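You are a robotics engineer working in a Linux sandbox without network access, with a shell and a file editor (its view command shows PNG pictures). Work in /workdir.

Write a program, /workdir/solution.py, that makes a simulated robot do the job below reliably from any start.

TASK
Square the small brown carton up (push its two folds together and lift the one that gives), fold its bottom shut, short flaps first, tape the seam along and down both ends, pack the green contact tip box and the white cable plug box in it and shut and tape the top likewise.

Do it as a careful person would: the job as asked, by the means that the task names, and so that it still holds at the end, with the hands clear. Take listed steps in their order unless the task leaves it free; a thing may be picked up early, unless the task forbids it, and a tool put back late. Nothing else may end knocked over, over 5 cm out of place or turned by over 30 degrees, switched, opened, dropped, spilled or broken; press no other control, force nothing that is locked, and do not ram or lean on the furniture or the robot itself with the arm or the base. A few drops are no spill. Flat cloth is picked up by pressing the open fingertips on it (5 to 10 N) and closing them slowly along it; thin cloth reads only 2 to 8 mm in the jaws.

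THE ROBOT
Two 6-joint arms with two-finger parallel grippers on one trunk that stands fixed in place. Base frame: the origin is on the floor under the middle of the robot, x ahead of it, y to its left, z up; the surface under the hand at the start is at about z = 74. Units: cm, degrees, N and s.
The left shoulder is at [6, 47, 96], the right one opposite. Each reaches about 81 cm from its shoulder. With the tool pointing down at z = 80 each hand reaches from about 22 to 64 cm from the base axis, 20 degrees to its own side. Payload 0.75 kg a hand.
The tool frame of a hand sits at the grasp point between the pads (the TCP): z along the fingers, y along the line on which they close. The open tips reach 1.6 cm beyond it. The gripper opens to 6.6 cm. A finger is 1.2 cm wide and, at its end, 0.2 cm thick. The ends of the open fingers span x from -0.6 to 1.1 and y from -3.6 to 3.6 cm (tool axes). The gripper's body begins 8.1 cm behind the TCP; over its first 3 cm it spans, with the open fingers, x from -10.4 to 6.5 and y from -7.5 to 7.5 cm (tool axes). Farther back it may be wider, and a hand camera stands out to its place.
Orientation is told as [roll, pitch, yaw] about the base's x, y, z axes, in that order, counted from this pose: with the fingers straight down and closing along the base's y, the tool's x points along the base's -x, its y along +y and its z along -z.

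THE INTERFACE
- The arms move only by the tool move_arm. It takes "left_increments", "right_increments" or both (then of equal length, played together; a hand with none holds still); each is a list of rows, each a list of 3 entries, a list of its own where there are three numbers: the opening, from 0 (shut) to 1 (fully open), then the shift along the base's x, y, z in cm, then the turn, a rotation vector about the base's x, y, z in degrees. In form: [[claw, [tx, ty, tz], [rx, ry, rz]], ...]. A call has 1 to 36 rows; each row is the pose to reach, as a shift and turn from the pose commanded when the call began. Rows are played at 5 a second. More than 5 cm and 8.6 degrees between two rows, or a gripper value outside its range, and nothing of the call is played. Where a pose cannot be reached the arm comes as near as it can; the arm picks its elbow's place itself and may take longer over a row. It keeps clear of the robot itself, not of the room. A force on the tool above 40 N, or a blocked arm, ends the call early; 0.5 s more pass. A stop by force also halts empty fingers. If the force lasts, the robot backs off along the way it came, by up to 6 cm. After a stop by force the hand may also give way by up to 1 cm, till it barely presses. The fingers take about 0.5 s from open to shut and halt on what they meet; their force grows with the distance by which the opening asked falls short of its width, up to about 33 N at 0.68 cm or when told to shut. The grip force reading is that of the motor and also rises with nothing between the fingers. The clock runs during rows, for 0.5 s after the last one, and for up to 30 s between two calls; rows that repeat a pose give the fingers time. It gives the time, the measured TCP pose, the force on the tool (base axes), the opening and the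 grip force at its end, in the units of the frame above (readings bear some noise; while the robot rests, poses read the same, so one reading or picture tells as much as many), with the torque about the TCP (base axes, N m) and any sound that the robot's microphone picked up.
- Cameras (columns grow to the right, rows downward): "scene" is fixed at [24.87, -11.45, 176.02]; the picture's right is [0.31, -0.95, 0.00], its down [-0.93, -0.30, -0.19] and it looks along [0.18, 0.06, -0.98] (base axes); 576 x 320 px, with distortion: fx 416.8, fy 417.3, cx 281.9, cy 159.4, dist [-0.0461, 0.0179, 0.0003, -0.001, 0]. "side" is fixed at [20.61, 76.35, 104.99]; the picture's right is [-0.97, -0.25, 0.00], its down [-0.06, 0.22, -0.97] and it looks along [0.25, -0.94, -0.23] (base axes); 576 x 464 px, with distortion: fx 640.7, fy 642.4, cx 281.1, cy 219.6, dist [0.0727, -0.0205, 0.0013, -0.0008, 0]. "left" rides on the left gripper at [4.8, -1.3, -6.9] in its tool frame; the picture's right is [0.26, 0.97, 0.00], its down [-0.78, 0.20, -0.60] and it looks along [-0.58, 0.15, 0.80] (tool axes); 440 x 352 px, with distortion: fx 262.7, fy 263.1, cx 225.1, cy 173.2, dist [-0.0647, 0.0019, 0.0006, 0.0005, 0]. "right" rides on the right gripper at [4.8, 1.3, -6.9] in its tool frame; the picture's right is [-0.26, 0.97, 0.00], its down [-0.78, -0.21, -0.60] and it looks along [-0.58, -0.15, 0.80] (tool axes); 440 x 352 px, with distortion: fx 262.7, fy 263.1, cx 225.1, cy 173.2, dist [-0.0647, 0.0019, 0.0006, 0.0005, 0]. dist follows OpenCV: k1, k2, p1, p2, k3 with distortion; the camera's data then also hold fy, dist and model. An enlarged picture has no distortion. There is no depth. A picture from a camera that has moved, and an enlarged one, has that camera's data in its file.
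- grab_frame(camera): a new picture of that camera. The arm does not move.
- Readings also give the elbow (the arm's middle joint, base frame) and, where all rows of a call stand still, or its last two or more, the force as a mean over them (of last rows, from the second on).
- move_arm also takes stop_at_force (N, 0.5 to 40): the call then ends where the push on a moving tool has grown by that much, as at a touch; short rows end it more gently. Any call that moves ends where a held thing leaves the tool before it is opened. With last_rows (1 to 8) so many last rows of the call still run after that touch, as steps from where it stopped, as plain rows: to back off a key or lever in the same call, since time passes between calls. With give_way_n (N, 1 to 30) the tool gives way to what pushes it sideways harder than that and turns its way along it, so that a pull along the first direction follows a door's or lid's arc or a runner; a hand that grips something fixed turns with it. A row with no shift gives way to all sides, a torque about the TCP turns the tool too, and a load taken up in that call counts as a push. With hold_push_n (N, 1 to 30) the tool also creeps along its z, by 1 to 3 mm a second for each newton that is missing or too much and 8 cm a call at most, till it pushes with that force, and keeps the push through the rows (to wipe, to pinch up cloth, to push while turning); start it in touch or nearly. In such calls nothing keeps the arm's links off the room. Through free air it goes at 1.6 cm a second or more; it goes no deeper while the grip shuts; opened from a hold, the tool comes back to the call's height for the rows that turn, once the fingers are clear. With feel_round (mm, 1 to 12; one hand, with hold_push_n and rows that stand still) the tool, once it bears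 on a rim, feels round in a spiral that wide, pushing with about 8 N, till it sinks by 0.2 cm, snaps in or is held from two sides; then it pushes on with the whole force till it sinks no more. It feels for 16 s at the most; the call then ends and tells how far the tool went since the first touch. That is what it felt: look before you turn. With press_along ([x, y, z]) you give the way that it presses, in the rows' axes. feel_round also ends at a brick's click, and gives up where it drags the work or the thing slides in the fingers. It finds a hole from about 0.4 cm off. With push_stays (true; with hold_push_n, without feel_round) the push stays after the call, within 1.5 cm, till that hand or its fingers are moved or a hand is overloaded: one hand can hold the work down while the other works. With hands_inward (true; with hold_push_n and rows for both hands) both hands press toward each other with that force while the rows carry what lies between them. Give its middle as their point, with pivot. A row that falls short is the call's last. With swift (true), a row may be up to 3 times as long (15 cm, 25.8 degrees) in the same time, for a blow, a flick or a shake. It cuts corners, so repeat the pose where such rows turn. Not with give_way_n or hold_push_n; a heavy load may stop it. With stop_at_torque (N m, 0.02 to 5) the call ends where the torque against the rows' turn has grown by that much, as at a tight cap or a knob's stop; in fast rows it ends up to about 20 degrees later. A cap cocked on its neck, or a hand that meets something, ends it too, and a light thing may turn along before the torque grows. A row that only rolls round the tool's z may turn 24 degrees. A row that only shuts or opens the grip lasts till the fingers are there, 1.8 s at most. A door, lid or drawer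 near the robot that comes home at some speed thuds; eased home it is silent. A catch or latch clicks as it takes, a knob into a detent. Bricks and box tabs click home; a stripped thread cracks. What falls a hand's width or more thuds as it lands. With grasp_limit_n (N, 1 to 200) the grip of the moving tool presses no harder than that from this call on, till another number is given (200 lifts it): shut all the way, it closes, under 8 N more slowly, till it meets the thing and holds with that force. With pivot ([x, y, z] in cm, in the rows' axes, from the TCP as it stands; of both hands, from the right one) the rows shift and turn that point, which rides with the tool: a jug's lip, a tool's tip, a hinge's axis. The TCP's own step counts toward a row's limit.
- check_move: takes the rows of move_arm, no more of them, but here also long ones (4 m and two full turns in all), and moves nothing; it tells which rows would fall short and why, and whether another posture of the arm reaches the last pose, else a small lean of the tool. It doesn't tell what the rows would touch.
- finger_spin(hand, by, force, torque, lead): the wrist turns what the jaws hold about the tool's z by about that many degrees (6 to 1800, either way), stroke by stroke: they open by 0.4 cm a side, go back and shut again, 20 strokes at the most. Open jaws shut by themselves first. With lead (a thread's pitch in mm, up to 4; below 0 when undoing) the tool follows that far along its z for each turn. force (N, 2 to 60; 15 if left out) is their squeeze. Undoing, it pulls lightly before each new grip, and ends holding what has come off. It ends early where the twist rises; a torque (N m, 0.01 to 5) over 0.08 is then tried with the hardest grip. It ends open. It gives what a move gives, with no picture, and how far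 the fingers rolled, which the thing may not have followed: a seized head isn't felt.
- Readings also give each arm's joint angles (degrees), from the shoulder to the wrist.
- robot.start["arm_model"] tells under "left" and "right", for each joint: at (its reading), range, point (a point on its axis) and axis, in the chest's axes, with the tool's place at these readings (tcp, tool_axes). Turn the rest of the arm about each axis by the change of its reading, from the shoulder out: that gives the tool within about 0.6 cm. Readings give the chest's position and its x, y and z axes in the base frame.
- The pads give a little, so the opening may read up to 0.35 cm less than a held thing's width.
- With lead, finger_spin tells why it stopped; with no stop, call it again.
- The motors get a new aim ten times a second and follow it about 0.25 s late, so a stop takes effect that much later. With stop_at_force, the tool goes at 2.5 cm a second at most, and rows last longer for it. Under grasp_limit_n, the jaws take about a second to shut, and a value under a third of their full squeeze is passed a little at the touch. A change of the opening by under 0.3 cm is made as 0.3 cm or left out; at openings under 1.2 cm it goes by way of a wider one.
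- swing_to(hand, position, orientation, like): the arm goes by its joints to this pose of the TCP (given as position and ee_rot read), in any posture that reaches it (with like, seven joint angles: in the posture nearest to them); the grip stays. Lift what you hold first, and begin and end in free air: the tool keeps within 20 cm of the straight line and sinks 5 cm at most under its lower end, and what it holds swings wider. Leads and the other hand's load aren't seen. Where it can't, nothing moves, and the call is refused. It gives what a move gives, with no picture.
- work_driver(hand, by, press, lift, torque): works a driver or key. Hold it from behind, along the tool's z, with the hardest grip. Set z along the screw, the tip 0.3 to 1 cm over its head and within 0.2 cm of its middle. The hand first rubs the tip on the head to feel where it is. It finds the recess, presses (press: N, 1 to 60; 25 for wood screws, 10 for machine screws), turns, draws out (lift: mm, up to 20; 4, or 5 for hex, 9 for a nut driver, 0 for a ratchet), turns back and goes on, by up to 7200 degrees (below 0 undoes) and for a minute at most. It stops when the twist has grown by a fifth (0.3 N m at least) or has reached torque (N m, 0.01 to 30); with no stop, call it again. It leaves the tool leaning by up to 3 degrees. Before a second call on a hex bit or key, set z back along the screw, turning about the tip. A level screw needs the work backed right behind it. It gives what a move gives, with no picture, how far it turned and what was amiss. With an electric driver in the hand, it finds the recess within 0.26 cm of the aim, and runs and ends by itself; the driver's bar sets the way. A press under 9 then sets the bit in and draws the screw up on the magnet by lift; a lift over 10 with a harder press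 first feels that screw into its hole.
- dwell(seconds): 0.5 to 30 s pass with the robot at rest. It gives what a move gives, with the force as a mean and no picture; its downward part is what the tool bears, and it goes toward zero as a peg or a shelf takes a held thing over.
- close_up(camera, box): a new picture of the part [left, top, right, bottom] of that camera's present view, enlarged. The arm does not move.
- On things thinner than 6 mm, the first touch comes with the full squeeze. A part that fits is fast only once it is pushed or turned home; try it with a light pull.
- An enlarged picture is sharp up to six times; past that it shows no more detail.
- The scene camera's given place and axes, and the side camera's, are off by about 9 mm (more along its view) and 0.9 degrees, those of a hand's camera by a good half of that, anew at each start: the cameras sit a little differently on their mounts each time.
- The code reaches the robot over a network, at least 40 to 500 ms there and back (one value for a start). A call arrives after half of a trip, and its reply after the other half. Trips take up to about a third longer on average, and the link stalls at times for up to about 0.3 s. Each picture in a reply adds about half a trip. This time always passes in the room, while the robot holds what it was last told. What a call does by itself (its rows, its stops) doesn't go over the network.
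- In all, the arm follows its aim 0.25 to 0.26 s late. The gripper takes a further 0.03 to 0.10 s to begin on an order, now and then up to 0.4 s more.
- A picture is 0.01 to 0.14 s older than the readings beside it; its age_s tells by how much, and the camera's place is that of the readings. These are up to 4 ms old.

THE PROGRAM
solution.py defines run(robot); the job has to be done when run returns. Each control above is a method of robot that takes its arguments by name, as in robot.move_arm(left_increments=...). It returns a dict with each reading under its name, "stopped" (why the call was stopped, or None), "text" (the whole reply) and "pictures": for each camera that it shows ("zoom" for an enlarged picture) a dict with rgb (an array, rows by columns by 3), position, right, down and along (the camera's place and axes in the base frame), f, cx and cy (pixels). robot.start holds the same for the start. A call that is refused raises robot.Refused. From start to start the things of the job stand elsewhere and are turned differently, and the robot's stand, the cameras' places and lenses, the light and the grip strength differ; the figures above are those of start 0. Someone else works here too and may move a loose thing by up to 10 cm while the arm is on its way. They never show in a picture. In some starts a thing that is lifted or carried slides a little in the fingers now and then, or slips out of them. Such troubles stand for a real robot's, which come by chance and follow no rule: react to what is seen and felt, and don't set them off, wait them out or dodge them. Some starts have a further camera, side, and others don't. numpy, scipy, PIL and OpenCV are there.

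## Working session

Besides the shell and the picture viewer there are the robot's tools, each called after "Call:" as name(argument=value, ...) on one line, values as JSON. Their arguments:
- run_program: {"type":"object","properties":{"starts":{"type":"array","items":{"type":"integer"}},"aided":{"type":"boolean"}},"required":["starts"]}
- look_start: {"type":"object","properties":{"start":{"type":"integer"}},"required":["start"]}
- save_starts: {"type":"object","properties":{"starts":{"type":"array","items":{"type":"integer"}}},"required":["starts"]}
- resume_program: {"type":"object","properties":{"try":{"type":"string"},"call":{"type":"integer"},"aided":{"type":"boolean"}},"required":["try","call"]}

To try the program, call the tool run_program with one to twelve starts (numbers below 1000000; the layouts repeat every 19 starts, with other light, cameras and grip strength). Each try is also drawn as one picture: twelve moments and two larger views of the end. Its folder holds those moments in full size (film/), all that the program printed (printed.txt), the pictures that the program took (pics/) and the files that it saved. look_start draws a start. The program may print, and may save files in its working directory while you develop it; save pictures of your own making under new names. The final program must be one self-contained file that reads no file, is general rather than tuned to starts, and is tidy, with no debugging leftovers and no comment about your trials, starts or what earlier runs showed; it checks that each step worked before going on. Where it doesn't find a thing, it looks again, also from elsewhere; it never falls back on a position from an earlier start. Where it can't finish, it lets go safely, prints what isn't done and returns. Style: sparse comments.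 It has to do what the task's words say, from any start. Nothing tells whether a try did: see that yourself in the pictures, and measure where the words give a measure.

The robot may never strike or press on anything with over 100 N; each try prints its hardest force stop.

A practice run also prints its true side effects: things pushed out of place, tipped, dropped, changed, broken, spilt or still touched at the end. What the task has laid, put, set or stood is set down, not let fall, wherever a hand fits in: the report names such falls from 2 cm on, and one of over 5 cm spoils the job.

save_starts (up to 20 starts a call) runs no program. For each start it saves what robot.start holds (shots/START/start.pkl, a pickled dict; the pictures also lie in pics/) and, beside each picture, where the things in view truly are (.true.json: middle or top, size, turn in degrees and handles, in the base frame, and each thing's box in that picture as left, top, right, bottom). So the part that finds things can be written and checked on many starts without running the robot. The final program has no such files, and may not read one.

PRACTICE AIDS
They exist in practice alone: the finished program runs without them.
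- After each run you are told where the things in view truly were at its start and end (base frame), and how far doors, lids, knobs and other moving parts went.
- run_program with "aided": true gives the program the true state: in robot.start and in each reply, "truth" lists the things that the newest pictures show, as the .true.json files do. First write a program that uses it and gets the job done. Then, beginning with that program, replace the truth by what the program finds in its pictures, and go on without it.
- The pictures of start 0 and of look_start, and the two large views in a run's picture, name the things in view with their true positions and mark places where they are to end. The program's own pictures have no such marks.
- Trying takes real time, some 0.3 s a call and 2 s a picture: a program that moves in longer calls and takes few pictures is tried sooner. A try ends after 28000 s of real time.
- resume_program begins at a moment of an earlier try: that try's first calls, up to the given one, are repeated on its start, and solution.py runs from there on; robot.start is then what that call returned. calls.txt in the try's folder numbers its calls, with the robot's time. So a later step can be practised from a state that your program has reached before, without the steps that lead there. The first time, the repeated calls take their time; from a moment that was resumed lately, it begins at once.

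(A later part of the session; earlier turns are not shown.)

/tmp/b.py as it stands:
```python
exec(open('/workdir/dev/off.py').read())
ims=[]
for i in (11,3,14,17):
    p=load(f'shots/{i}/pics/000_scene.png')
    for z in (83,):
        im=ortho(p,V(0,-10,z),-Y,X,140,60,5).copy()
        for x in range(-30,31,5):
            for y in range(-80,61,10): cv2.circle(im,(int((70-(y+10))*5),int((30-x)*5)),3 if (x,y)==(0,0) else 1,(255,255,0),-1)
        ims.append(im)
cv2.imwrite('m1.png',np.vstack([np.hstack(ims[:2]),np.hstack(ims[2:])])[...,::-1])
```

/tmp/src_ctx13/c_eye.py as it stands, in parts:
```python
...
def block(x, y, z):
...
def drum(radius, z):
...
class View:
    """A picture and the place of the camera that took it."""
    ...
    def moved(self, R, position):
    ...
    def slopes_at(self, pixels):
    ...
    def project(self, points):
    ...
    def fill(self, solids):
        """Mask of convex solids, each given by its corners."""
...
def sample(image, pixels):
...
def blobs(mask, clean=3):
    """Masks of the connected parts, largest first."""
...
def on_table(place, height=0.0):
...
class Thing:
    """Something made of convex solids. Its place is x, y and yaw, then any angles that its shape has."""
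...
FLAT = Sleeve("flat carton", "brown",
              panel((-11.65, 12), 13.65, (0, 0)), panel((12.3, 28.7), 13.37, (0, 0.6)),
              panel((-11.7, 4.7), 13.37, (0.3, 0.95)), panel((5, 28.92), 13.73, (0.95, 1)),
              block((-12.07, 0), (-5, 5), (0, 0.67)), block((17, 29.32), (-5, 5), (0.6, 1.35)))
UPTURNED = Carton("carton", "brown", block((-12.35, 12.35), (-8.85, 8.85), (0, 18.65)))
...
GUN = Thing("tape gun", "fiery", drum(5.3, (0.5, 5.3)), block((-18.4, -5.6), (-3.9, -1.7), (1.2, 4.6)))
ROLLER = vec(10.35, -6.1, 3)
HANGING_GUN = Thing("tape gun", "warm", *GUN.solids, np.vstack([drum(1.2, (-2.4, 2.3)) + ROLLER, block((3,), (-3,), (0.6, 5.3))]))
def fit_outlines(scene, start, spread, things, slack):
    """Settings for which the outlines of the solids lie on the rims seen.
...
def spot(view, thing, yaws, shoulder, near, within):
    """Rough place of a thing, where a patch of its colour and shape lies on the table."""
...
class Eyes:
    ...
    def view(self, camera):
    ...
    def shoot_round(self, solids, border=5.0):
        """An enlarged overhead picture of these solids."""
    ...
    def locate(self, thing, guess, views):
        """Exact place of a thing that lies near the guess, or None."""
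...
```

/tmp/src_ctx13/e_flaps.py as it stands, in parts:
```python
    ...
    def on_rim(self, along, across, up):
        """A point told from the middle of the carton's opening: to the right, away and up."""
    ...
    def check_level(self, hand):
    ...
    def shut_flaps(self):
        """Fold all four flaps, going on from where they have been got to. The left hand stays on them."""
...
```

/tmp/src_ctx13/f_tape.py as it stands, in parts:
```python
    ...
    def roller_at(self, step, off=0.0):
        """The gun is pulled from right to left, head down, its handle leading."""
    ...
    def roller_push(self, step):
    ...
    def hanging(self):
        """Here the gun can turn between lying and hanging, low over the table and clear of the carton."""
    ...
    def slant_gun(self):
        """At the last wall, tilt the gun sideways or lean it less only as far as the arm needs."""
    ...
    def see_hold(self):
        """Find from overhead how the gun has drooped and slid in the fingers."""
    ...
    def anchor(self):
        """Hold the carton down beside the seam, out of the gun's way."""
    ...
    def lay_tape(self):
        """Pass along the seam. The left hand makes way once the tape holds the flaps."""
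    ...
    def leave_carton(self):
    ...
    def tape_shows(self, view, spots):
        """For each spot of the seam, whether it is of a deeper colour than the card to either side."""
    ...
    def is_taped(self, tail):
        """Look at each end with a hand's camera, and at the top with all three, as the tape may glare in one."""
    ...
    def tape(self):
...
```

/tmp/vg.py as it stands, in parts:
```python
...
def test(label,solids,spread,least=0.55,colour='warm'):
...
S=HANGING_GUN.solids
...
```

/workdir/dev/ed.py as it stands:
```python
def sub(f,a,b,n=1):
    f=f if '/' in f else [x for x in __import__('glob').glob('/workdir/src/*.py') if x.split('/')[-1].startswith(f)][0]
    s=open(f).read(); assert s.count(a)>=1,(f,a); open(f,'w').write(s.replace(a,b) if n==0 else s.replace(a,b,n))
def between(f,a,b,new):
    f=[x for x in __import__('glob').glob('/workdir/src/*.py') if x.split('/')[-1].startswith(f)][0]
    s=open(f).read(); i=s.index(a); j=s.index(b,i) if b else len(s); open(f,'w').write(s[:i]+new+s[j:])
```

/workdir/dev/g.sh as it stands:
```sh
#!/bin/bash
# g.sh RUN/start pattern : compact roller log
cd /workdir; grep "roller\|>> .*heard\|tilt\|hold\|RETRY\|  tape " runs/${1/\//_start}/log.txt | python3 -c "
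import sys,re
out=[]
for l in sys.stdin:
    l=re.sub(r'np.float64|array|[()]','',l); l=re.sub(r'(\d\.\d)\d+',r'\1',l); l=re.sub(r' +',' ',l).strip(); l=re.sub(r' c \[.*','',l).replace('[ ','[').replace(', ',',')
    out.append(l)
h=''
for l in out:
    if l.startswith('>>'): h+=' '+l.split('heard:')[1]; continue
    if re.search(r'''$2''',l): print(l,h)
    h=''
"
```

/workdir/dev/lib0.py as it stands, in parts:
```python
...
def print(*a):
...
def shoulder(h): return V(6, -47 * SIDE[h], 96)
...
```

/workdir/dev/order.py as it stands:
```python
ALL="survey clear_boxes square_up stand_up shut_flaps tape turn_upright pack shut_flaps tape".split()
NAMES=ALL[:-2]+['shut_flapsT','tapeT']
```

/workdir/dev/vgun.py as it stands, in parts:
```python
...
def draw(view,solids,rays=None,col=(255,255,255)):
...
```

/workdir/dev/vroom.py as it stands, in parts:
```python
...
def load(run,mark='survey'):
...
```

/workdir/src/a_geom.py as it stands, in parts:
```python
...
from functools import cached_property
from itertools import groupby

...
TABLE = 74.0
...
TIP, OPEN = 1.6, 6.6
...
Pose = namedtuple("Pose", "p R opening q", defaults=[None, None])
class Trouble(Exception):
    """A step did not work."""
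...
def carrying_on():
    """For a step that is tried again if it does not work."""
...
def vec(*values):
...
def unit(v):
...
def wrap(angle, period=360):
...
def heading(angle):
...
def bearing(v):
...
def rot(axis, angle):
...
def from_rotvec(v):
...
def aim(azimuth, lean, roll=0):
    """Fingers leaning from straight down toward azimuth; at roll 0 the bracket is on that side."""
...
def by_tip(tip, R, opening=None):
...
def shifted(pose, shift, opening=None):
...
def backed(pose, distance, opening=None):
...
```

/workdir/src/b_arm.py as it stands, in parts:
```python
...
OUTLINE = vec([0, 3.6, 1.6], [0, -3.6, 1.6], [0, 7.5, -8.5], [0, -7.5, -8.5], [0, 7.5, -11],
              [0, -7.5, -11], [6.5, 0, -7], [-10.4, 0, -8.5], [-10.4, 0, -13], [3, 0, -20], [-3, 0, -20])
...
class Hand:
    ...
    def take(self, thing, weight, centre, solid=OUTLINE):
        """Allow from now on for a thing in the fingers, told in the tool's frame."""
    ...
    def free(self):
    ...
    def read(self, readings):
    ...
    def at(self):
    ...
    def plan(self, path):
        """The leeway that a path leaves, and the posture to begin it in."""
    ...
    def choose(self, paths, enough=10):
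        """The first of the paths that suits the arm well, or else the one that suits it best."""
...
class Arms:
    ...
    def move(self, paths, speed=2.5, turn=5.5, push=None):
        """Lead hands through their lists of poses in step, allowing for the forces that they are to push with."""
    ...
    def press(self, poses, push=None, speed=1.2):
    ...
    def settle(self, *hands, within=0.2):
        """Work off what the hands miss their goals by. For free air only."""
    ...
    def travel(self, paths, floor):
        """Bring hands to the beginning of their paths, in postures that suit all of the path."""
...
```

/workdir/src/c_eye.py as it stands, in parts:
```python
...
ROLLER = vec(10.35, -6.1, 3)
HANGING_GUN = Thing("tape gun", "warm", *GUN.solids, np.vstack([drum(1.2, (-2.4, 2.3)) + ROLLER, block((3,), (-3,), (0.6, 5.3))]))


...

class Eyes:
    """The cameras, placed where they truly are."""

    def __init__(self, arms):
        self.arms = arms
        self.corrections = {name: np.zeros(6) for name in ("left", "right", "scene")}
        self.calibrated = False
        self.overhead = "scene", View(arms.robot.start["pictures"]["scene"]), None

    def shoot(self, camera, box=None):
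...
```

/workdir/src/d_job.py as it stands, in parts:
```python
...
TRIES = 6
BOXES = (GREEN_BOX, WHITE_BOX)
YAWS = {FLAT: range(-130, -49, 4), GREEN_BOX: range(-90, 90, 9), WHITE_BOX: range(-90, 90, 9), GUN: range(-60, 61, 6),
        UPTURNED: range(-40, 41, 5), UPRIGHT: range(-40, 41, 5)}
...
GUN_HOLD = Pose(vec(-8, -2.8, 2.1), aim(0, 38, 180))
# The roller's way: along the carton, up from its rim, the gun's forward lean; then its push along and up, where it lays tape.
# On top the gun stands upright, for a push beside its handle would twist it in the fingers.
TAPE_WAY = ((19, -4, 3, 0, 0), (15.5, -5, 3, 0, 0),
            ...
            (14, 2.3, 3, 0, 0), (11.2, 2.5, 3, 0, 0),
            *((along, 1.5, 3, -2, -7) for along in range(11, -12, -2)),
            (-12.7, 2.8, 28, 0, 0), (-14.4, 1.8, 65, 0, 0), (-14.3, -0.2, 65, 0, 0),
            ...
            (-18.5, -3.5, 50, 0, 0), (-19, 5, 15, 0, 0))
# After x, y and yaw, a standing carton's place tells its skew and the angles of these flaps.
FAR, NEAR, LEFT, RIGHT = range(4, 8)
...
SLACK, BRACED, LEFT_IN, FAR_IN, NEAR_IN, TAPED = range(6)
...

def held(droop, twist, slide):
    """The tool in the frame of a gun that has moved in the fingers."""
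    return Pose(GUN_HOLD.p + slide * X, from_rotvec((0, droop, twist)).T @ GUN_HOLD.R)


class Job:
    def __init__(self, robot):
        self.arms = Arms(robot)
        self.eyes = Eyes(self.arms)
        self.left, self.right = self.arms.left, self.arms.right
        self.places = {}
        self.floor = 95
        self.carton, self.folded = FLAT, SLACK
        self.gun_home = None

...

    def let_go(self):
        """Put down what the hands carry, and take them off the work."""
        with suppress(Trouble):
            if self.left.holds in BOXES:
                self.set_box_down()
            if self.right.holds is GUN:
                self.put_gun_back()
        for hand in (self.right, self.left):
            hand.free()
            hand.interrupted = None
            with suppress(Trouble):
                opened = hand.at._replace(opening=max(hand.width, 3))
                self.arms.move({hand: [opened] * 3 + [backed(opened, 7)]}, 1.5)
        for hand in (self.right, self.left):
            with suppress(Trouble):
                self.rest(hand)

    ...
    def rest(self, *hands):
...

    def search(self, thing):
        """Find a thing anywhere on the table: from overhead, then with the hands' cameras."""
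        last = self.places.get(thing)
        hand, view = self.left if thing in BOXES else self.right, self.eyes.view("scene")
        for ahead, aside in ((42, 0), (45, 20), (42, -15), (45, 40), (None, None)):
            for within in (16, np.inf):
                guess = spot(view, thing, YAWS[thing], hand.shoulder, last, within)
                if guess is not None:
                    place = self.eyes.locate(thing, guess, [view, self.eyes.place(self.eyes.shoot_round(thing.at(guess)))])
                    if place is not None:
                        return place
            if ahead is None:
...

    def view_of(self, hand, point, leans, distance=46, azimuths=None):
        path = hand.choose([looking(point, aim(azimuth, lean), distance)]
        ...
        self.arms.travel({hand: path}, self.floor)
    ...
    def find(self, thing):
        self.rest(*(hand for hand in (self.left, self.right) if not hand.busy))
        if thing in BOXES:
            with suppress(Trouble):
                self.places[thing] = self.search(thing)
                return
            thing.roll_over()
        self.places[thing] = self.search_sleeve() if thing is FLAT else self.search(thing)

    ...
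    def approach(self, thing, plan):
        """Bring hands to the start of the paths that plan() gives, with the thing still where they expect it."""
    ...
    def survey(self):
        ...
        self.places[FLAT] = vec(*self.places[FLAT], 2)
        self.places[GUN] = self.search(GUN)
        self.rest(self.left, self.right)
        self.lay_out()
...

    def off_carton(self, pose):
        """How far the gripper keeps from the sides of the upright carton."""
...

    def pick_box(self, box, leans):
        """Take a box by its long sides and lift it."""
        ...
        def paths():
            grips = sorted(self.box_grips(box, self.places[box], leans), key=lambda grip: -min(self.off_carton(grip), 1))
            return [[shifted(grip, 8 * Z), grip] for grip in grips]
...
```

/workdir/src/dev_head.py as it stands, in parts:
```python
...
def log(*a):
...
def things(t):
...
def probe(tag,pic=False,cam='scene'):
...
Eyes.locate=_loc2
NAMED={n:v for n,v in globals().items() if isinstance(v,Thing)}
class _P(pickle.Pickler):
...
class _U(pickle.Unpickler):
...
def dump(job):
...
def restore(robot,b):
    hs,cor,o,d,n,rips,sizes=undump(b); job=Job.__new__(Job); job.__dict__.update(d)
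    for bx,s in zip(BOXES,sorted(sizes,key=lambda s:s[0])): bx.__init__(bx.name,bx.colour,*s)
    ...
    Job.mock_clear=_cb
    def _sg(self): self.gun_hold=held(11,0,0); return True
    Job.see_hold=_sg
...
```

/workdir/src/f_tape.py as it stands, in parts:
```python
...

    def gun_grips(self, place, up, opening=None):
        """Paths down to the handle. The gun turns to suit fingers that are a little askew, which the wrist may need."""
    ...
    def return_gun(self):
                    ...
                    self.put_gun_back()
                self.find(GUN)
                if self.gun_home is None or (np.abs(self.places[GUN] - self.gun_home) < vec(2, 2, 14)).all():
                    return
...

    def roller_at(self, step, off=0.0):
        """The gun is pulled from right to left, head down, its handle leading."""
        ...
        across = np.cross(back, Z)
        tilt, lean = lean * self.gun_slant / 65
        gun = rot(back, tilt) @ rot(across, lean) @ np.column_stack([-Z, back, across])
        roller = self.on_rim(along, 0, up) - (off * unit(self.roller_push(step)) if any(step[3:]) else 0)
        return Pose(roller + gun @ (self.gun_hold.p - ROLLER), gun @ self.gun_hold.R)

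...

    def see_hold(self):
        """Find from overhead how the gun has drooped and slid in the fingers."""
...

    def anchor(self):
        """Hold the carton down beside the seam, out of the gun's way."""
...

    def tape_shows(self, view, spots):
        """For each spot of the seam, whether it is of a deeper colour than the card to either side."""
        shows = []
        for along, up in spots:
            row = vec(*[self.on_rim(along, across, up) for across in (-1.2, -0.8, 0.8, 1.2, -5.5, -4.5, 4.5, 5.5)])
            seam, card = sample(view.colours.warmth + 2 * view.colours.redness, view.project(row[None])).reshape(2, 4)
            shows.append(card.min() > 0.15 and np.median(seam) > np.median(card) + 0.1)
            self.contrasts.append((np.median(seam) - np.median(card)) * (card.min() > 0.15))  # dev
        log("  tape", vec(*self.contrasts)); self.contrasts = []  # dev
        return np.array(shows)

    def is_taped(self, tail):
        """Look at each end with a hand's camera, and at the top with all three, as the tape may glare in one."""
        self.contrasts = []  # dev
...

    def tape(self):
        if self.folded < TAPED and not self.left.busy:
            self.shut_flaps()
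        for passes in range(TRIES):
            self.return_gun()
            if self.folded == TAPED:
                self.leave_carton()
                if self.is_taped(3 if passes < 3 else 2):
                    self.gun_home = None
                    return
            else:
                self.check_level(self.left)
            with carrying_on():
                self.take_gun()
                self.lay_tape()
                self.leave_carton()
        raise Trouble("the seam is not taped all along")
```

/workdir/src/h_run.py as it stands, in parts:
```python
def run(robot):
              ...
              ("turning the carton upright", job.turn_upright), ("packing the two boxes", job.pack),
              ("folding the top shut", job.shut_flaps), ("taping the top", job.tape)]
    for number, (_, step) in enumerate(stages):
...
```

View /workdir/m1.png

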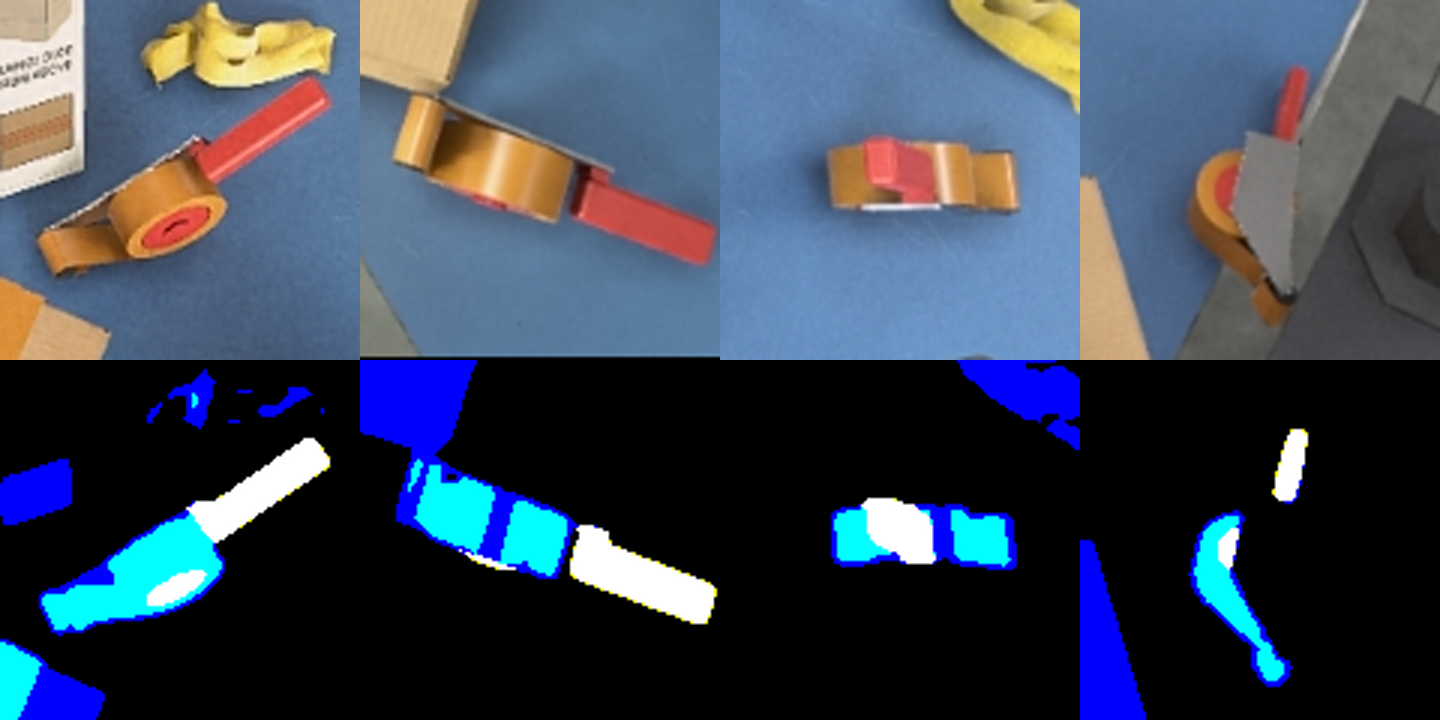

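```bash
cd /workdir && python3 - <<'E'
exec(open('dev/ed.py').read())
sub('c_','''HANGING_GUN = Thing("tape gun", "warm", *GUN.solids, np.vstack([drum(1.2, (-2.4, 2.3)) + ROLLER, block((3,), (-3,), (0.6, 5.3))]))
''','''HANGING_GUN = Thing("tape gun", "warm", GUN.solids[0], block((-18.4, -5.6), (-3.8, -1.8), (1.6, 4.6)),
                    np.vstack([drum(1.2, (-2.4, 2.3)) + ROLLER, block((3,), (-3,), (0.6, 5.3))]))


class FallenGun(Thing):
    least_fit, tolerance = 0.55, 0.5

    def __init__(self, pitch, roll):
        solids = [corners @ (rot(Y, -pitch) @ rot(X, roll)).T for corners in HANGING_GUN.solids]
        super().__init__("tape gun", "warm", *(corners - np.vstack(solids)[:, 2].min() * Z for corners in solids))


OVERTURNED_GUN = FallenGun(3, 180)
GUNS_ON_EDGE = FallenGun(22, -90), FallenGun(-49, -90), FallenGun(173, -90)
GUNS = GUN, OVERTURNED_GUN, *GUNS_ON_EDGE
''')
sub('c_','''class Eyes:
''','''def on_handle(gun, from_end):
    end, root = gun.solids[1].reshape(2, 4, 3).mean(axis=1)
    return end + from_end * unit(root - end)


def gun_likeness(view, gun, place):
    solids = gun.at(place)
    whole, colours = view.fill(solids), view.colours
    return int(colours.red[view.fill(solids[1:2])].sum()) + int(colours.fiery[whole].sum()) - int(colours.blue[whole].sum())


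def spot_gun(view, gun):
    """Rough place of the gun if it lies that way, going by its red handle."""
    guesses = []
    for part in blobs(view.colours.red)[:4]:
        ray = view.axes @ vec(*view.slopes_at(np.argwhere(part).mean(axis=0)[::-1]), 1)
        for handle in (on_handle(gun, 3.5), on_handle(gun, 6.5)):
            point = view.position + ray * (TABLE + handle[2] - view.position[2]) / ray[2]
            guesses += [vec(*(point - rot(Z, yaw) @ handle)[:2], yaw) for yaw in range(-180, 180, 8) if point[0] < 85]
    return max(guesses, key=lambda guess: gun_likeness(view, gun, guess), default=None)


class Eyes:
''')
E
cat > /tmp/fg2.py <<'E'
exec(open('/workdir/dev/vgun.py').read())
import time
class Ey: calibrated=True; locate=_loc
ims=[]
for f in ('096_start4/loc_441','096_start5/loc_882','097_start12/loc_442','097_start18/loc_388','097_start8/loc_440','096_start2/loc_932','096_start5/loc_635','096_start6/loc_1373'):
    name,h,guess,views,truth=pickle.load(open(f'runs/{f}.pkl','rb')); g=things(truth).get('red tape gun')
    V=[]
    for w in views: v=View.__new__(View); v.__dict__.update(w); V.append(v)
    v=V[0]; t=time.time(); out=[]
    for k,gun in enumerate(GUNS):
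        q=spot_gun(v,gun); p=Ey().locate(gun,q,V[:1]); out.append((gun_likeness(v,gun,q if p is None else p),k,gun_likeness(v,gun,q),q.round(),p))
    print(f,round(time.time()-t,1),g and (g['centre'],g['yaw']))
    for o in sorted(out,key=lambda o:-o[0])[:3]: print('   ',*o)
    _,k,_,q,p=max(out,key=lambda o:o[0]); S=GUNS[k].at(q if p is None else p); c=v.project(np.vstack(S).mean(0)).astype(int)
    a=cv2.copyMakeBorder(draw(v,S),60,60,60,60,0); ims.append(cv2.resize(a[c[1]:c[1]+120,c[0]:c[0]+120],None,fx=2.5,fy=2.5))
cv2.imwrite('m1.png',np.vstack([np.hstack(ims[:4]),np.hstack(ims[4:])])[...,::-1])
E
python3 /tmp/fg2.py
```

```text
096_start4/loc_441 0.5 ([57.3, -51.6, 82.7], 86.0)
    2238 3 2203 [ 60. -52.  84.] [ 59.63 -50.79  84.92]
    1392 0 1392 [ 58. -54. 100.] None
    1305 4 1305 [ 56. -57. -68.] None
096_start5/loc_882 0.3 ([46.3, -40.4, 78.9], 130.0)
    2230 2 2271 [ 46. -36. 132.] [ 45.68 -35.56 130.24]
    2135 3 2193 [ 48. -39. 124.] [ 48.78 -39.28 122.95]
    1991 4 2071 [ 43. -40. -52.] [ 42.03 -40.29 -49.45]
097_start12/loc_442 0.3 ([53.2, -65.8, 82.7], -59.0)
    1181 3 1069 [ 51. -68. -60.] [ 52.16 -68.38 -58.29]
    -228 2 -65 [ 59. -80. -60.] [ 58.64 -80.64 -69.28]
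    -298 4 -109 [ 66. -80. 116.] [ 65.16 -78.2  112.98]
097_start18/loc_388 0.5 ([27.0, -47.7, 76.7], 102.0)
    811 1 815 [ 28. -44. 100.] [ 27.94 -44.41 102.74]
    661 0 661 [ 27. -43.  84.] None
    523 3 523 [ 28. -39. 108.] None
097_start8/loc_440 0.5 ([52.8, -57.7, 76.9], 52.0)
    1055 0 1055 [ 53. -56.  52.] None
    945 2 921 [ 55. -56.  68.] [ 54.98 -55.05  70.99]
    912 3 901 [ 53. -56.  20.] [ 53.92 -55.66  16.45]
096_start2/loc_932 0.5 ([48.0, -68.3, 76.9], -23.0)
    1357 0 1305 [ 50. -68. -20.] [ 50.51 -69.11 -25.12]
    1039 2 1029 [ 50. -70.  -4.] [ 49.89 -70.77  -7.24]
    880 4 882 [  50.  -64. -180.] [  50.03  -63.59 -181.8 ]
096_start5/loc_635 0.5 None
    2441 0 1752 [ 63. -55.  -4.] [ 60.76 -55.97  -6.45]
    1644 3 1644 [ 55. -58. -12.] None
    1515 4 1515 [ 47. -61.   4.] None
096_start6/loc_1373 0.5 None
    1251 0 1248 [ 54. -60.  20.] [ 54.66 -60.43  18.49]
    1102 2 1112 [ 55. -60.  44.] [ 55.7  -60.61  41.25]
    839 4 839 [  51.  -58. -140.] None
```

View /workdir/m1.png

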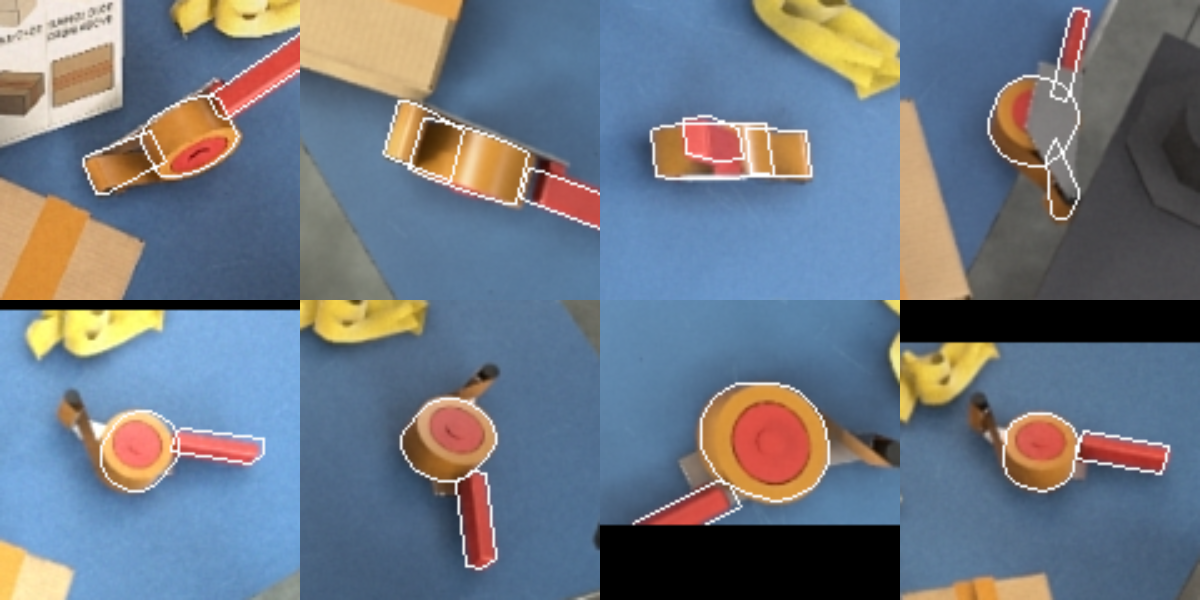

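```bash
cd /workdir && python3 dev/w.py 097 1 5 9 10 14 17 | cut -c1-260; grep -h "  tape \[" runs/097_start{1,5,9,10,14,17}/log.txt | awk '{print NF}' | sort | uniq -c; for s in 1 5 8 9 10 12 14 15 17 18; do echo -n "$s:$(grep -c ' gun l' runs/097_start$s/log.txt) "; done
```

```text
== 1
hold [11.26 -0.45 -0.09]
  13.5: -5/0.0>-4.7,0.4,t2 -5/0.5>-4.7,0.3,t2 -5/0.8>-4.7,0.4,t4 -5/1.4>-4.8,0.3,t5 -3.1/1.2>-3.1,0.2,t5R -1.3/1.4>-0.8,0.2,t6R
  -13.5: -0.3/0.0>-1.1,-0.6,t-5R -2.4/0.4>-3.3,-0.2,t-6R -4.4/0.6>-5.3,-0.3,t-6R
hold [11.53 -1.9  -0.07]
  13.5: -5/0.0>-5.2,0.4,t2 -5/1.1>-5.1,0.3,t4R -3.1/1.4>-3.3,0.1,t5RS -1.3/1.4>-1.3,0.3,t5R
  -13.5: -0.3/0.0>-2.2,-0.7,t-7R -2.4/0.2>-3.3,-0.6,t-7 -2.4/0.5>-3.5,-0.6,t-6R -4.4/0.3>-4.8,-0.5,t-6 -4.4/0.5>-6.3,-1.0,t-7RS
== 5
hold [3.39 0.33 0.37]
hold [ 4.76  0.43 -0.11]
hold [ 4.3   1.33 -0.15]
  13.5: -5/0.0>-4.2,0.4,t3R -3.1/0.0>-2.4,0.4,t3R -1.3/0.4>-0.6,0.5,t4R
  -13.5: -0.3/0.0>-0.7,0.2,t-1R -2.4/0.4>-2.6,0.1,t-1R -4.4/0.6>-4.3,0.3,t-1R
hold [ 7.71 -1.16  0.48]
  13.5: -5/0.0>-5.5,0.4,t1 -5/0.6>-5.5,0.6,t2 -5/1.2>-5.5,0.6,t3R -3.1/1.0>-3.7,0.7,t3RS -1.3/1.2>-1.9,0.8,t4R
  -13.5: -0.3/0.0>-2.0,-0.0,t-6R -2.4/-0.1>-3.1,0.2,t-5 -2.4/0.1>-3.6,0.3,t-5R -4.4/0.0>-5.4,0.3,t-6RS
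== 9
hold [ 6.19 -0.38 -0.63]
  13.5: -5/0.0>-4.2,0.3,t2R -3.1/-0.0>-2.5,0.3,t2R -1.3/0.1>-0.8,0.3,t3R
  -13.5: -0.3/0.0>-0.3,-0.2,t0 -0.3/0.7>-0.4,-0.3,t-1R -2.4/0.8>-2.4,-0.4,t-2R -4.4/0.9>-4.6,-0.4,t-2R
hold [10.27 -1.14 -0.23]
  13.5: -5/0.0>-4.8,0.4,t2 -5/0.5>-4.8,0.4,t3R -3.1/0.6>-2.8,0.5,t3RS -1.3/0.7>-1.1,0.5,t3R
  -13.5: -0.3/0.0>-0.8,-0.3,t-1R -2.4/0.1>-2.0,-0.0,t-1R -4.4/0.1>-4.3,-0.1,t-1R
== 10
hold [ 6.64 -0.46 -0.49]
  13.5: -5/0.0>-4.7,0.0,t1R -3.1/0.0>-2.6,0.0,t2R -1.3/0.1>-0.8,0.1,t2R
  -13.5: -0.3/0.0>-0.8,-0.6,t-1R -2.4/0.2>-2.1,-0.3,t-1R -4.4/0.3>-4.5,-0.2,t-1R
hold [ 9.25 -0.81 -0.56]
  13.5: -5/0.0>-4.6,0.1,t2R -3.1/0.2>-2.7,0.1,t2RS -1.3/0.4>-0.9,0.3,t2R
  -13.5: -0.3/0.0>-0.8,-0.4,t-1R -2.4/0.3>-2.1,-0.1,t-1R -4.4/0.3>-4.5,-0.2,t-2R
== 14
hold [14.81 -0.28 -0.34]
  13.5: -5/0.0>-4.4,-1.1,t2R -3.1/0.1>-2.4,-1.1,t3R -1.3/0.2>-0.7,-1.1,t3R
hold [10.77 -0.81 -0.42] -5/0.0>-4.2,0.8,t1 -5/0.5>-4.4,0.6,t2R -3.1/0.4>-2.6,0.3,t2R -1.3/0.5>-1.0,0.6,t3R
  -13.5: -0.3/0.0>-1.3,-0.3,t-3R -2.4/0.1>-2.6,-0.4,t-3R -4.4/0.1>-4.5,-0.5,t-3R
hold [ 8.69 -1.32 -0.21]
  13.5: -5/0.0>-4.7,0.2,t1 -5/0.5>-4.7,0.3,t2R -3.1/0.4>-2.8,0.4,t2RS -1.3/0.5>-1.1,0.5,t3R
  -13.5: -0.3/0.0>-0.7,0.1,t-2R -2.4/-0.0>-1.9,0.1,t-2R -4.4/0.0>-4.5,0.1,t-2R
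== 17
hold [12.42 -0.66 -0.58]
  13.5: -5/0.0>-4.7,0.2,t2 -5/0.5>-4.8,0.2,t3 -5/1.0>-5.1,0.1,t4 -5/1.4>-5.1,0.1,t5 -3.1/1.1>-2.9,0.5,t5R -1.3/1.2>-1.5,0.3,t5R
  -13.5: -0.3/0.0>-1.2,-1.1,t-3R -2.4/0.2>-2.9,-0.6,t-3R -4.4/0.4>-5.2,-0.7,t-3R
hold [ 7.05 -0.16 -0.65]
  13.5: -5/0.0>-4.5,0.1,t2R -3.1/0.2>-2.4,0.4,t3R -1.3/0.6>-0.7,0.5,t3R
  -13.5: -0.3/0.0>-1.5,-0.9,t-4 -0.3/1.4>-2.0,-0.9,t-6R -2.4/1.4>-3.8,-0.7,t-6R -4.4/1.4>-5.3,-0.7,t-6 -4.4/1.6>-5.4,-0.7,t-6 -4.4/1.8>-6.0,-0.8,t-6 -4.4/2.0>-6.1,-0.8,t-6
hold [14.2  -1.64 -0.82]
  13.5: -5/0.0>-5.7,0.5,t2 -5/0.8>-5.6,0.3,t2R -3.1/1.0>-3.7,0.4,t4RS -1.3/1.3>-1.9,0.3,t5R
  -13.5: -0.3/0.0>-2.2,-0.6,t-3R -2.4/-0.1>-2.9,-0.0,t-4 -2.4/0.1>-4.3,-0.4,t-5R -4.4/0.2>-5.7,-0.2,t-5RS
     33 12
      4 13
     22 4
      3 5
1:2 5:2 8:9 9:2 10:2 12:2 14:3 15:1 17:3 18:1 
```

```bash
cd /workdir && cat > /tmp/vg2.py <<'E'
__name__='x'
exec(open('/tmp/vg.py').read())
test('old',(S[0],GUN.solids[1],S[2]),(6,1,2))
test('new',S,(6,1,2,0.5),0.45)
E
python3 /tmp/vg2.py; for s in 1 9 10 14 17; do dev/g.sh 097/$s '^\d+ (9|1|-7),1.5' | cut -c1-75 | awk -F'roller' '{printf "%s |", $2}' | sed 's/dev[^|]*|/ /g'; echo; done
```

```text
62
old ok 43 mean uvw [ 0.11 -0.22  0.36] sd [0.42 0.26 0.33] max [1.55 0.55 1.14] fit [0.41 0.6 ] droop -0.3 1.1
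new ok 58 mean uvw [-0.04 -0.3   0.38] sd [0.4  0.25 0.3 ] max [1.66 0.57 0.96] fit [0.47 0.71] droop -1.1 0.8
 [9.2 -0.3 1.7]   [1.2 -0.6 1.7]   [-6.3 -0.3 1.7]   [8.9 -0.4 1.7]   [1.1 -0.7 1.7]   [-6.6 -0.6 1.7]  
 [8.9 0.2 1.7]   [1.1 0.1 1.7]   [-7. 0.2 1.7]   [9. -0.1 1.7]   [0.9 0.1 1.7]   [-7. -0.1 1.7]  
 [9.1 -0.2 1.7]   [1. -0.1 1.7]   [-6.8 -0.1 1.7]   [9. -0.3 1.7]   [1. -0.1 1.7]   [-7.1 -0.2 1.7]  
 [8.8 -1.8 1.8]   [8.7 -1.8 1.9]   [8.5 -1.9 1.8]   [8.5 -2. 1.8]   [9.1 0.3 1.7]   [0.7 -0.2 1.8]   [-7. -0.1 1.7]   [8.9 0. 1.7]   [0.9 -0.1 1.7]   [-6.9 0. 1.7]  
 [8.7 0.1 1.7]   [0.6 -0.9 1.7]   [-7. -0.5 1.7]   [8.7 0.1 1.8]   [8.4 0.1 1.8]   [8.4 0.1 1.7]   [8.4 0.2 1.8]   [0.3 -0.2 1.7]   [0.3 -0. 1.7]   [-7.7 -0.4 1.8]   [8.6 -0.4 1.7]   [0.8 -0.8 1.7]   [-6.8 -0.4 1.7]  
```

```bash
cd /workdir && python3 - <<'E'
exec(open('dev/ed.py').read())
# searching
between('d_','    def search(self, thing):','    def view_of(','''    def lookouts(self, hand):
        """Views of the table: from overhead, then with the hand's camera."""
        yield self.eyes.view("scene")
        for ahead, aside in ((42, 0), (45, 20), (42, -15), (45, 40)):
            yield self.view_of(hand, vec(ahead, hand.shoulder[1] + aside * hand.side, TABLE), [10])

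    def search(self, thing):
        hand = self.left if thing in BOXES else self.right
        for view in self.lookouts(hand):
            for within in (16, np.inf):
                guess = spot(view, thing, YAWS[thing], hand.shoulder, self.places.get(thing), within)
                if guess is not None:
                    place = self.eyes.locate(thing, guess, [view, self.eyes.place(self.eyes.shoot_round(thing.at(guess)))])
                    if place is not None:
                        return place
        raise Trouble(f"cannot find the {thing.name}")

    def find_gun(self):
        """After a fall the gun may lie any way."""
        self.rest(self.right)
        for view in self.lookouts(self.right):
            guesses = {gun: guess for gun in GUNS if (guess := spot_gun(view, gun)) is not None}
            if not guesses:
                continue
            gun = max(guesses, key=lambda gun: gun_likeness(view, gun, guesses[gun]))
            views = [view, self.eyes.place(self.eyes.shoot_round(gun.at(guesses[gun])))]
            if gun is not GUN:
                views.append(self.view_of(self.right, on_table(guesses[gun], 5), (25, 10, -10), 42))
            places = {gun: place for gun in guesses if (place := self.eyes.locate(gun, guesses[gun], views)) is not None}
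            gun = max(guesses, key=lambda gun: sum(gun_likeness(view, gun, (guesses | places)[gun]) for view in views))
            log("  gun lies", GUNS.index(gun), places.get(gun), things(self.arms.robot.truth).get("red tape gun"))
            if gun in places:
                self.gun, self.places[gun] = gun, places[gun]
                return
        raise Trouble("cannot find the tape gun")

''')
sub('d_','''        self.rest(*(hand for hand in (self.left, self.right) if not hand.busy))
        if thing in BOXES:''','''        self.rest(*(hand for hand in (self.left, self.right) if not hand.busy))
        if thing in GUNS:
            self.find_gun()
            if self.gun is not thing:
                raise Trouble("the tape gun has turned over")
            return
        if thing in BOXES:''')
sub('d_','''        self.places[GUN] = self.search(GUN)
''','''        self.find(GUN)
''')
sub('d_',', GUN: range(-60, 61, 6),',',')
sub('d_','self.gun_home = None','self.gun, self.gun_home = GUN, None')
sub('c_','''    return max(guesses, key=lambda guess: gun_likeness(view, gun, guess), default=None)
''','''    best = max(guesses, key=lambda guess: gun_likeness(view, gun, guess), default=None)
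    handle = best is not None and view.fill(gun.at(best)[1:2])
    return best if (handle & view.colours.red).sum() > 0.3 * np.sum(handle) else None
''')
between('d_','def held(droop','class Job:','''def held(droop, twist=0.0, slide=0.0, aside=0.0):
    """The tool in the frame of a gun that has moved in the fingers."""
    return Pose(GUN_HOLD.p + vec(slide, 0, aside), from_rotvec((0, droop, twist)).T @ GUN_HOLD.R)


''')
between('d_','# On top the gun stands upright','            *((along, 1.5','''# The leans keep each push nearly in line with the handle, as the gun easily twists in the fingers.
TAPE_WAY = ((19, -3.5, -30, 0, 0), (15.5, -4.6, -30, 0, 0),
            *((13.5, up, -30, -6, 1) for up in (-4.6, -3, -1.3)),
            (14, 2.3, -20, 0, 0), (11.2, 2.5, 3, 0, 0),
''')
between('d_','    def off_carton(self, pose):','    def pick_box(','''    def off_carton(self, points):
        """How far points keep from the standing carton."""
        if self.carton is FLAT:
            return np.inf
        place = self.places[self.carton]
        return (np.abs((points - on_table(place)) @ rot(Z, place[2])) - UPTURNED.size / vec(2, 2, 0.9)).max(axis=-1).min()

''')
sub('d_','-min(self.off_carton(grip), 1))','-min(self.off_carton(grip.p + OUTLINE @ grip.R.T), 1))')

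between('f_','    def gun_grips(','    def roller_at(','''    def topple_gun(self):
        """Push a gun that stands on edge over, onto its plate if there is room on that side."""
        hand, gun = self.right, self.gun

        def paths():
            place = self.places[gun]
            top = gun.at(place)[0].mean(axis=0) + 3.2 * Z
            for azimuth, lean, roll in product((place[2] - 90, place[2] + 90), (30, 15, 0, -15), (0, 180, 90, -90)):
                path = [by_tip(top + ahead * heading(azimuth) + up * Z, aim(azimuth, lean, roll), 0)
                        for ahead, up in ((-6.5, 14), (-6.5, 0), (3.5, 0), (-4, 3))]
                landing = top + 9 * heading(azimuth)
                if landing[0] > self.edge + 4 and self.off_carton(np.vstack([path[1].p + OUTLINE @ path[1].R.T, landing])) > 1:
                    yield path

        self.arms.move({hand: self.approach(gun, lambda: {hand: hand.choose(paths())})[hand][1:]}, 1.5)

    def grip_handle(self, grip):
        hand = self.right
        self.arms.move({hand: shifted(grip, 4.5 * Z)})
        self.arms.settle(hand)
        self.arms.move({hand: [grip] * 2}, 1.0)
        probe("gun", True)
        if not 1.9 < self.arms.grip(hand, 0) < 2.35:
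            self.release_handle(grip)
            raise Trouble("cannot take hold of the tape gun")

    def release_handle(self, grip):
        self.right.free()
        self.arms.grip(self.right, 5.3)
        self.arms.move({self.right: shifted(grip, 7 * Z)})

    def relay_gun(self):
        """Lift the gun by its handle's end till it hangs from the fingers, and lay it down afresh, plate down."""
        hand, gun = self.right, self.gun

        def lifting(roll, pull):
            place = self.places[gun]
            end = on_table(place, 2.3) + rot(Z, place[2]) @ (on_handle(gun, 2) * vec(1, 1, 0))
            grip, top = Pose(end, aim(place[2], 0, roll)), 31.5 * Z + pull * heading(bearing(hand.shoulder - end))
            return [shifted(grip, 8 * Z, OPEN), grip, shifted(grip, 10 * Z), shifted(grip, top)]

        def laying(roll):
            yaw = self.gun_home[2]
            end = on_table(self.gun_home, 2.5) + rot(Z, yaw) @ (on_handle(GUN, 2) * vec(1, 1, 0))
            return [Pose(end + ahead * heading(yaw) + up * Z, aim(yaw, lean, roll + 180 * (gun is not GUN)))
                    for ahead, up, lean in HANDLE_WAY]

        rolls = [roll for roll in (0, 180) if hand.plan(laying(roll))[0] > 0]
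        _, grip, *lift = self.approach(gun, lambda: {hand: hand.choose(lifting(roll, pull) for pull in (0, 8, 16) for roll in rolls)})[hand]
        path = laying(0 if grip.R[:, 0] @ heading(self.places[gun][2]) < 0 else 180)
        self.grip_handle(grip)
        hand.take(None, 2.5, np.zeros(3))
        self.arms.move({hand: lift}, 1.5)
        probe("hangs", True)
        self.arms.travel({hand: path}, TABLE + 28)
        probe("there", True)
        self.arms.move({hand: path[1:] + path[-1:]}, 1.2, 4)
        probe("laid", True)
        self.release_handle(path[-1])

    def gun_grips(self, place, up, opening=None):
        """Paths down to the handle. The gun turns to suit fingers that are a little askew, which the wrist may need."""
        for askew in (0, 4, -4, 8, -8):
            grip = Pose(on_table(place) + rot(Z, place[2]) @ self.gun_hold.p, rot(Z, place[2] + askew) @ GUN_HOLD.R)
            if self.off_carton(grip.p + OUTLINE @ grip.R.T) > 1:
                yield [shifted(grip, vec(-0.2, 0, 1) * up, opening), grip]

    def can_take_gun(self, place):
        return any(self.right.plan(path)[0] > 1 for path in self.gun_grips(place, 9))

    def ready_gun(self):
        """Get the gun to lie on its plate, where the hand can take it."""
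        self.gun_hold = held(9)
        for _ in range(TRIES):
            self.find_gun()
            if self.gun is GUN and self.can_take_gun(self.places[GUN]):
                return
            if self.gun_home is None:
                self.gun_home = vec(self.work_place[0] + 12, self.places[GUN][1], 0)
            with carrying_on():
                self.topple_gun() if self.gun in GUNS_ON_EDGE else self.relay_gun()
            self.withdraw(self.right)
        raise Trouble("the tape gun lies where it cannot be taken")

    def take_gun(self):
        self.ready_gun()
        hand = self.right
        grip = self.approach(GUN, lambda: {hand: hand.choose(self.gun_grips(self.places[GUN], 9, 5.3), 4)})[hand][1]
        if self.gun_home is None:
            self.gun_home = self.places[GUN]
        self.grip_handle(grip)
        hand.take(GUN, 2.5, vec(4, 1, 0) @ GUN_HOLD.R, (block((-18.4, 11.6), (-7.3, 5.3), (-1, 5.3)) - GUN_HOLD.p) @ GUN_HOLD.R)

    def put_gun_back(self):
        hand = self.right
        above, grip = hand.choose(self.gun_grips(self.gun_home, 4), 4)
        if hand.at.p[1] > -55 and hand.at.p[2] > 85:
            self.arms.travel({hand: self.hanging()}, self.on_rim(0, 0, 4)[2])
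        self.arms.travel({hand: [above, grip]}, 78)
        self.arms.settle(hand)
        self.arms.press({hand: shifted(grip, -0.2 * Z)}, speed=0.8)
        self.release_handle(grip)

    def return_gun(self):
        """Get the gun to lie where it was taken from."""
        for _ in range(4 if self.gun_home is not None else 0):
            if self.right.holds is GUN:
                with carrying_on():
                    self.put_gun_back()
            else:
                self.find_gun()
                if self.gun is GUN and (np.abs(wrap(self.places[GUN] - self.gun_home)) < vec(2.5, 2.5, 16)).all():
                    self.gun_home = None
                    return
                self.take_gun()
        if self.gun_home is not None:
            raise Trouble("the tape gun is not back in its place")

''')
sub('f_','''        for _ in range(4 if self.gun_home is not None else 0):
            if self.right.holds is GUN:
                with carrying_on():
                    self.put_gun_back()
            else:
                self.find_gun()
                if self.gun is GUN and (np.abs(wrap(self.places[GUN] - self.gun_home)) < vec(2.5, 2.5, 16)).all():
                    self.gun_home = None
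                    return
                self.take_gun()
        if self.gun_home is not None:
            raise Trouble("the tape gun is not back in its place")
''','''        for _ in range(4):
            if self.right.holds is GUN:
                with carrying_on():
                    self.put_gun_back()
            self.find_gun()
            if self.gun_home is None or self.gun is GUN and (np.abs(wrap(self.places[GUN] - self.gun_home)) < (2.5, 2.5, 16)).all():
                self.gun_home = None
                return
            self.take_gun()
        raise Trouble("the tape gun is not back in its place")
''')
sub('f_','''        tilt, lean = lean * self.gun_slant / 65
''','''        tilt, lean = lean * self.gun_slant / 65 if lean > 0 else (0, lean)
''')
sub('f_','''        roller = self.on_rim(along, 0, up) - (off * unit(self.roller_push(step)) if any(step[3:]) else 0)
''','''        creep = np.interp(along, (8, 13), (0.25, -0.3))  # on the top the roller creeps toward the robot
        roller = self.on_rim(along, creep, up) - (off * unit(self.roller_push(step)) if any(step[3:]) else 0)
''')
between('f_','    def see_hold(self):','    def anchor(self):','''    def see_hold(self, views):
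        """Add an overhead view, and find from all so far how the gun has drooped and slid in the fingers."""
        def gun(x):
            return [(corners - held(*x).p) @ held(*x).R for corners in HANGING_GUN.solids]

        tool, usual = self.right.at, vec(9, 0, 0, 0)
        view = self.eyes.place(self.eyes.shoot_round([tool.p + corners @ tool.R.T for corners in gun(usual)], 7))
        views.append(view.moved(tool.R.T, (view.position - tool.p) @ tool.R))
        x, unsure, fitting = fit_outlines(lambda x: (views, [gun(x)]), usual, vec(6, 1, 2, 0.5), [HANGING_GUN], 3)
        log("  hold", x, unsure, fitting)
        pickle.dump(({'zoom': {k: v for k, v in view.__dict__.items() if k != 'colours'}}, tuple(tool), self.arms.robot.truth, self.places[self.carton]), open(f'gun_{self.arms.robot.n}.pkl', 'wb'))  # dev
        if len(views) > 1 and fitting > 0.45 and unsure[0] < 1.5 and unsure[2] < 0.8 and abs(x[2]) < 2.5:
            self.gun_hold = held(*x)
            return True
        return False

    def bring_gun(self):
        self.arms.travel({self.right: self.slant_gun()}, 79)
        views = []
        for step in ((21, -2, -20), (19, -3, 5), (21, 2, -30), (20, -2, -8)):
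            pose = shifted(self.roller_at(step), 4 * heading(self.places[self.carton][2] - 90))
            if self.right.plan([self.right.goal, pose])[0] > 3:
                self.arms.move({self.right: [pose] * 2})
                if self.see_hold(views):
                    self.slant_gun()
                    self.arms.move({self.right: self.roller_at(TAPE_WAY[0])})
                    self.arms.settle(self.right)
                    return
        raise Trouble("the tape gun does not sit well in the hand")

''')
between('f_','    def tape_shows(','    def is_taped(','''    def tape_shows(self, view, spots):
        """For each spot of the seam, whether it is of a deeper colour than the card to either side."""
        shows = []
        for along, up in spots:
            row = vec(*[self.on_rim(along, across, up) for across in (-1.2, -0.8, 0.8, 1.2, -6.5, -5.5, -4.5, 4.5, 5.5, 6.5)])
            seam, beside = np.split(sample(view.colours.warmth + 2 * view.colours.redness, view.project(row[None]))[0], [4])
            card = beside[beside > 0.15]
            shows.append(len(card) > 1 and np.median(seam) > np.median(card) + 0.1)
            self.contrasts.append(np.median(seam) - np.median(card) if len(card) > 1 else 0)  # dev
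        log("  tape", vec(*self.contrasts)); self.contrasts = []  # dev
        return np.array(shows)

''')
between('f_','    def tape(self):',None,'''    def tape(self):
        if self.folded < TAPED and not self.left.busy:
            self.shut_flaps()
        passes = 0
        for _ in range(TRIES):
            if self.folded < TAPED:
                self.check_level(self.left)
            with carrying_on():
                self.take_gun()
                self.lay_tape()
                passes += 1
                self.leave_carton()
            with carrying_on():
                self.return_gun()
            if self.folded == TAPED and not self.right.busy:
                self.leave_carton()
                if self.is_taped(3 if passes < 2 else 2):
                    return
        raise Trouble("the seam is not taped all along")
''')
sub('d_','''# After x, y and yaw, a standing''','''# The way of the handle's end when a hanging gun is laid down: ahead of and above its last place, and the fingers' lean.
HANDLE_WAY = ((22, 31, 55), (21, 28.5, 55), (16, 27.5, 50), (10, 26, 40), (4, 22, 30), (1, 15, 15), (0, 8, 5), (0, 0, 0))
# After x, y and yaw, a standing''')
sub('a_','from itertools import groupby','from itertools import groupby, product')
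between('d_','        for hand in (self.right, self.left):\n            hand.free()','        for hand in (self.right, self.left):\n            with suppress(Trouble):\n                self.rest','''        self.withdraw(self.right)
        self.withdraw(self.left)
''')
sub('d_','''    def let_go(self):''','''    def withdraw(self, hand):
        hand.free()
        hand.interrupted = None
        with suppress(Trouble):
            opened = hand.at._replace(opening=max(hand.width, 3))
            self.arms.move({hand: [opened] * 3 + [backed(opened, 7)]}, 1.5)

    def let_go(self):''')
sub('h_','("taping the top", job.tape)]','("taping the top", job.tape),\n              ("putting the tape gun back", job.return_gun)]')
sub('dev_','''    def _sg(self): self.gun_hold=held(11,0,0); return True''','''    def _sg(self,v): self.gun_hold=held(11,0,0); return True
    _fg=Job.find_gun
    Job.find_gun=lambda self: self.rest(self.right) if GUN in self.places else _fg(self)''')
sub('dev_',"job=Job.__new__(Job); job.__dict__.update(d)","job=Job.__new__(Job); job.gun=GUN; job.__dict__.update(d)")
sub('dev_',"NAMED={n:v for n,v in globals().items() if isinstance(v,Thing)}","NAMED={n:v for n,v in globals().items() if isinstance(v,Thing)}|{f'EDGE{i}':g for i,g in enumerate(GUNS_ON_EDGE)}")
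E
cat dev/mockall.sh; dev/mockall.sh 0 1 3 11 13 16 2>&1 | tail -30
```

```text
#!/bin/bash
# mockall.sh starts... : dry-run the whole job (two at a time), then build the whole job for real
cd /workdir; dev/b.py "survey mock_clear $(python3 -c "exec(open('dev/order.py').read());print(*ALL[2:])")"
printf '%s\n' "$@" | xargs -P2 -I{} sh -c 'MD=/tmp/mock{} python3 dev/mock.py {} 2>&1 | grep -v "^  [^!]\|^MARK\|^$\|^{" | cut -c1-160 | uniq | tail -5'
dev/b.py ...
== 0 rows 4453
MOCK right bad pose [  9.79 -46.07 103.81] q [-159.09  -68.03  138.65    1.7   128.61 -149.86]
MOCK right bad pose [  9.25 -46.09 104.01] q [-155.65  -67.18  137.99    1.79  127.65 -146.65]
MOCK right bad pose [  8.72 -46.18 104.21] q [-152.22  -66.32  137.34    1.89  126.7  -143.43]
FAILED the seam is not taped all along @ attempt>tape
== 1 rows 7113
Trying again: the right hand cannot reach [ 54. -60. 100.].
Trying again: the seam is not taped all along.
Trying again: the right hand cannot reach [ 54. -60. 100.].
FAILED the seam is not taped all along @ attempt>tape
== 3 rows 8509
== 11 rows 4499
== 16 rows 4482
Trying again: cannot find the tape gun.
FAILED cannot find the tape gun @ attempt>survey>find><lambda>>find_gun
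== 13 rows 2833
```

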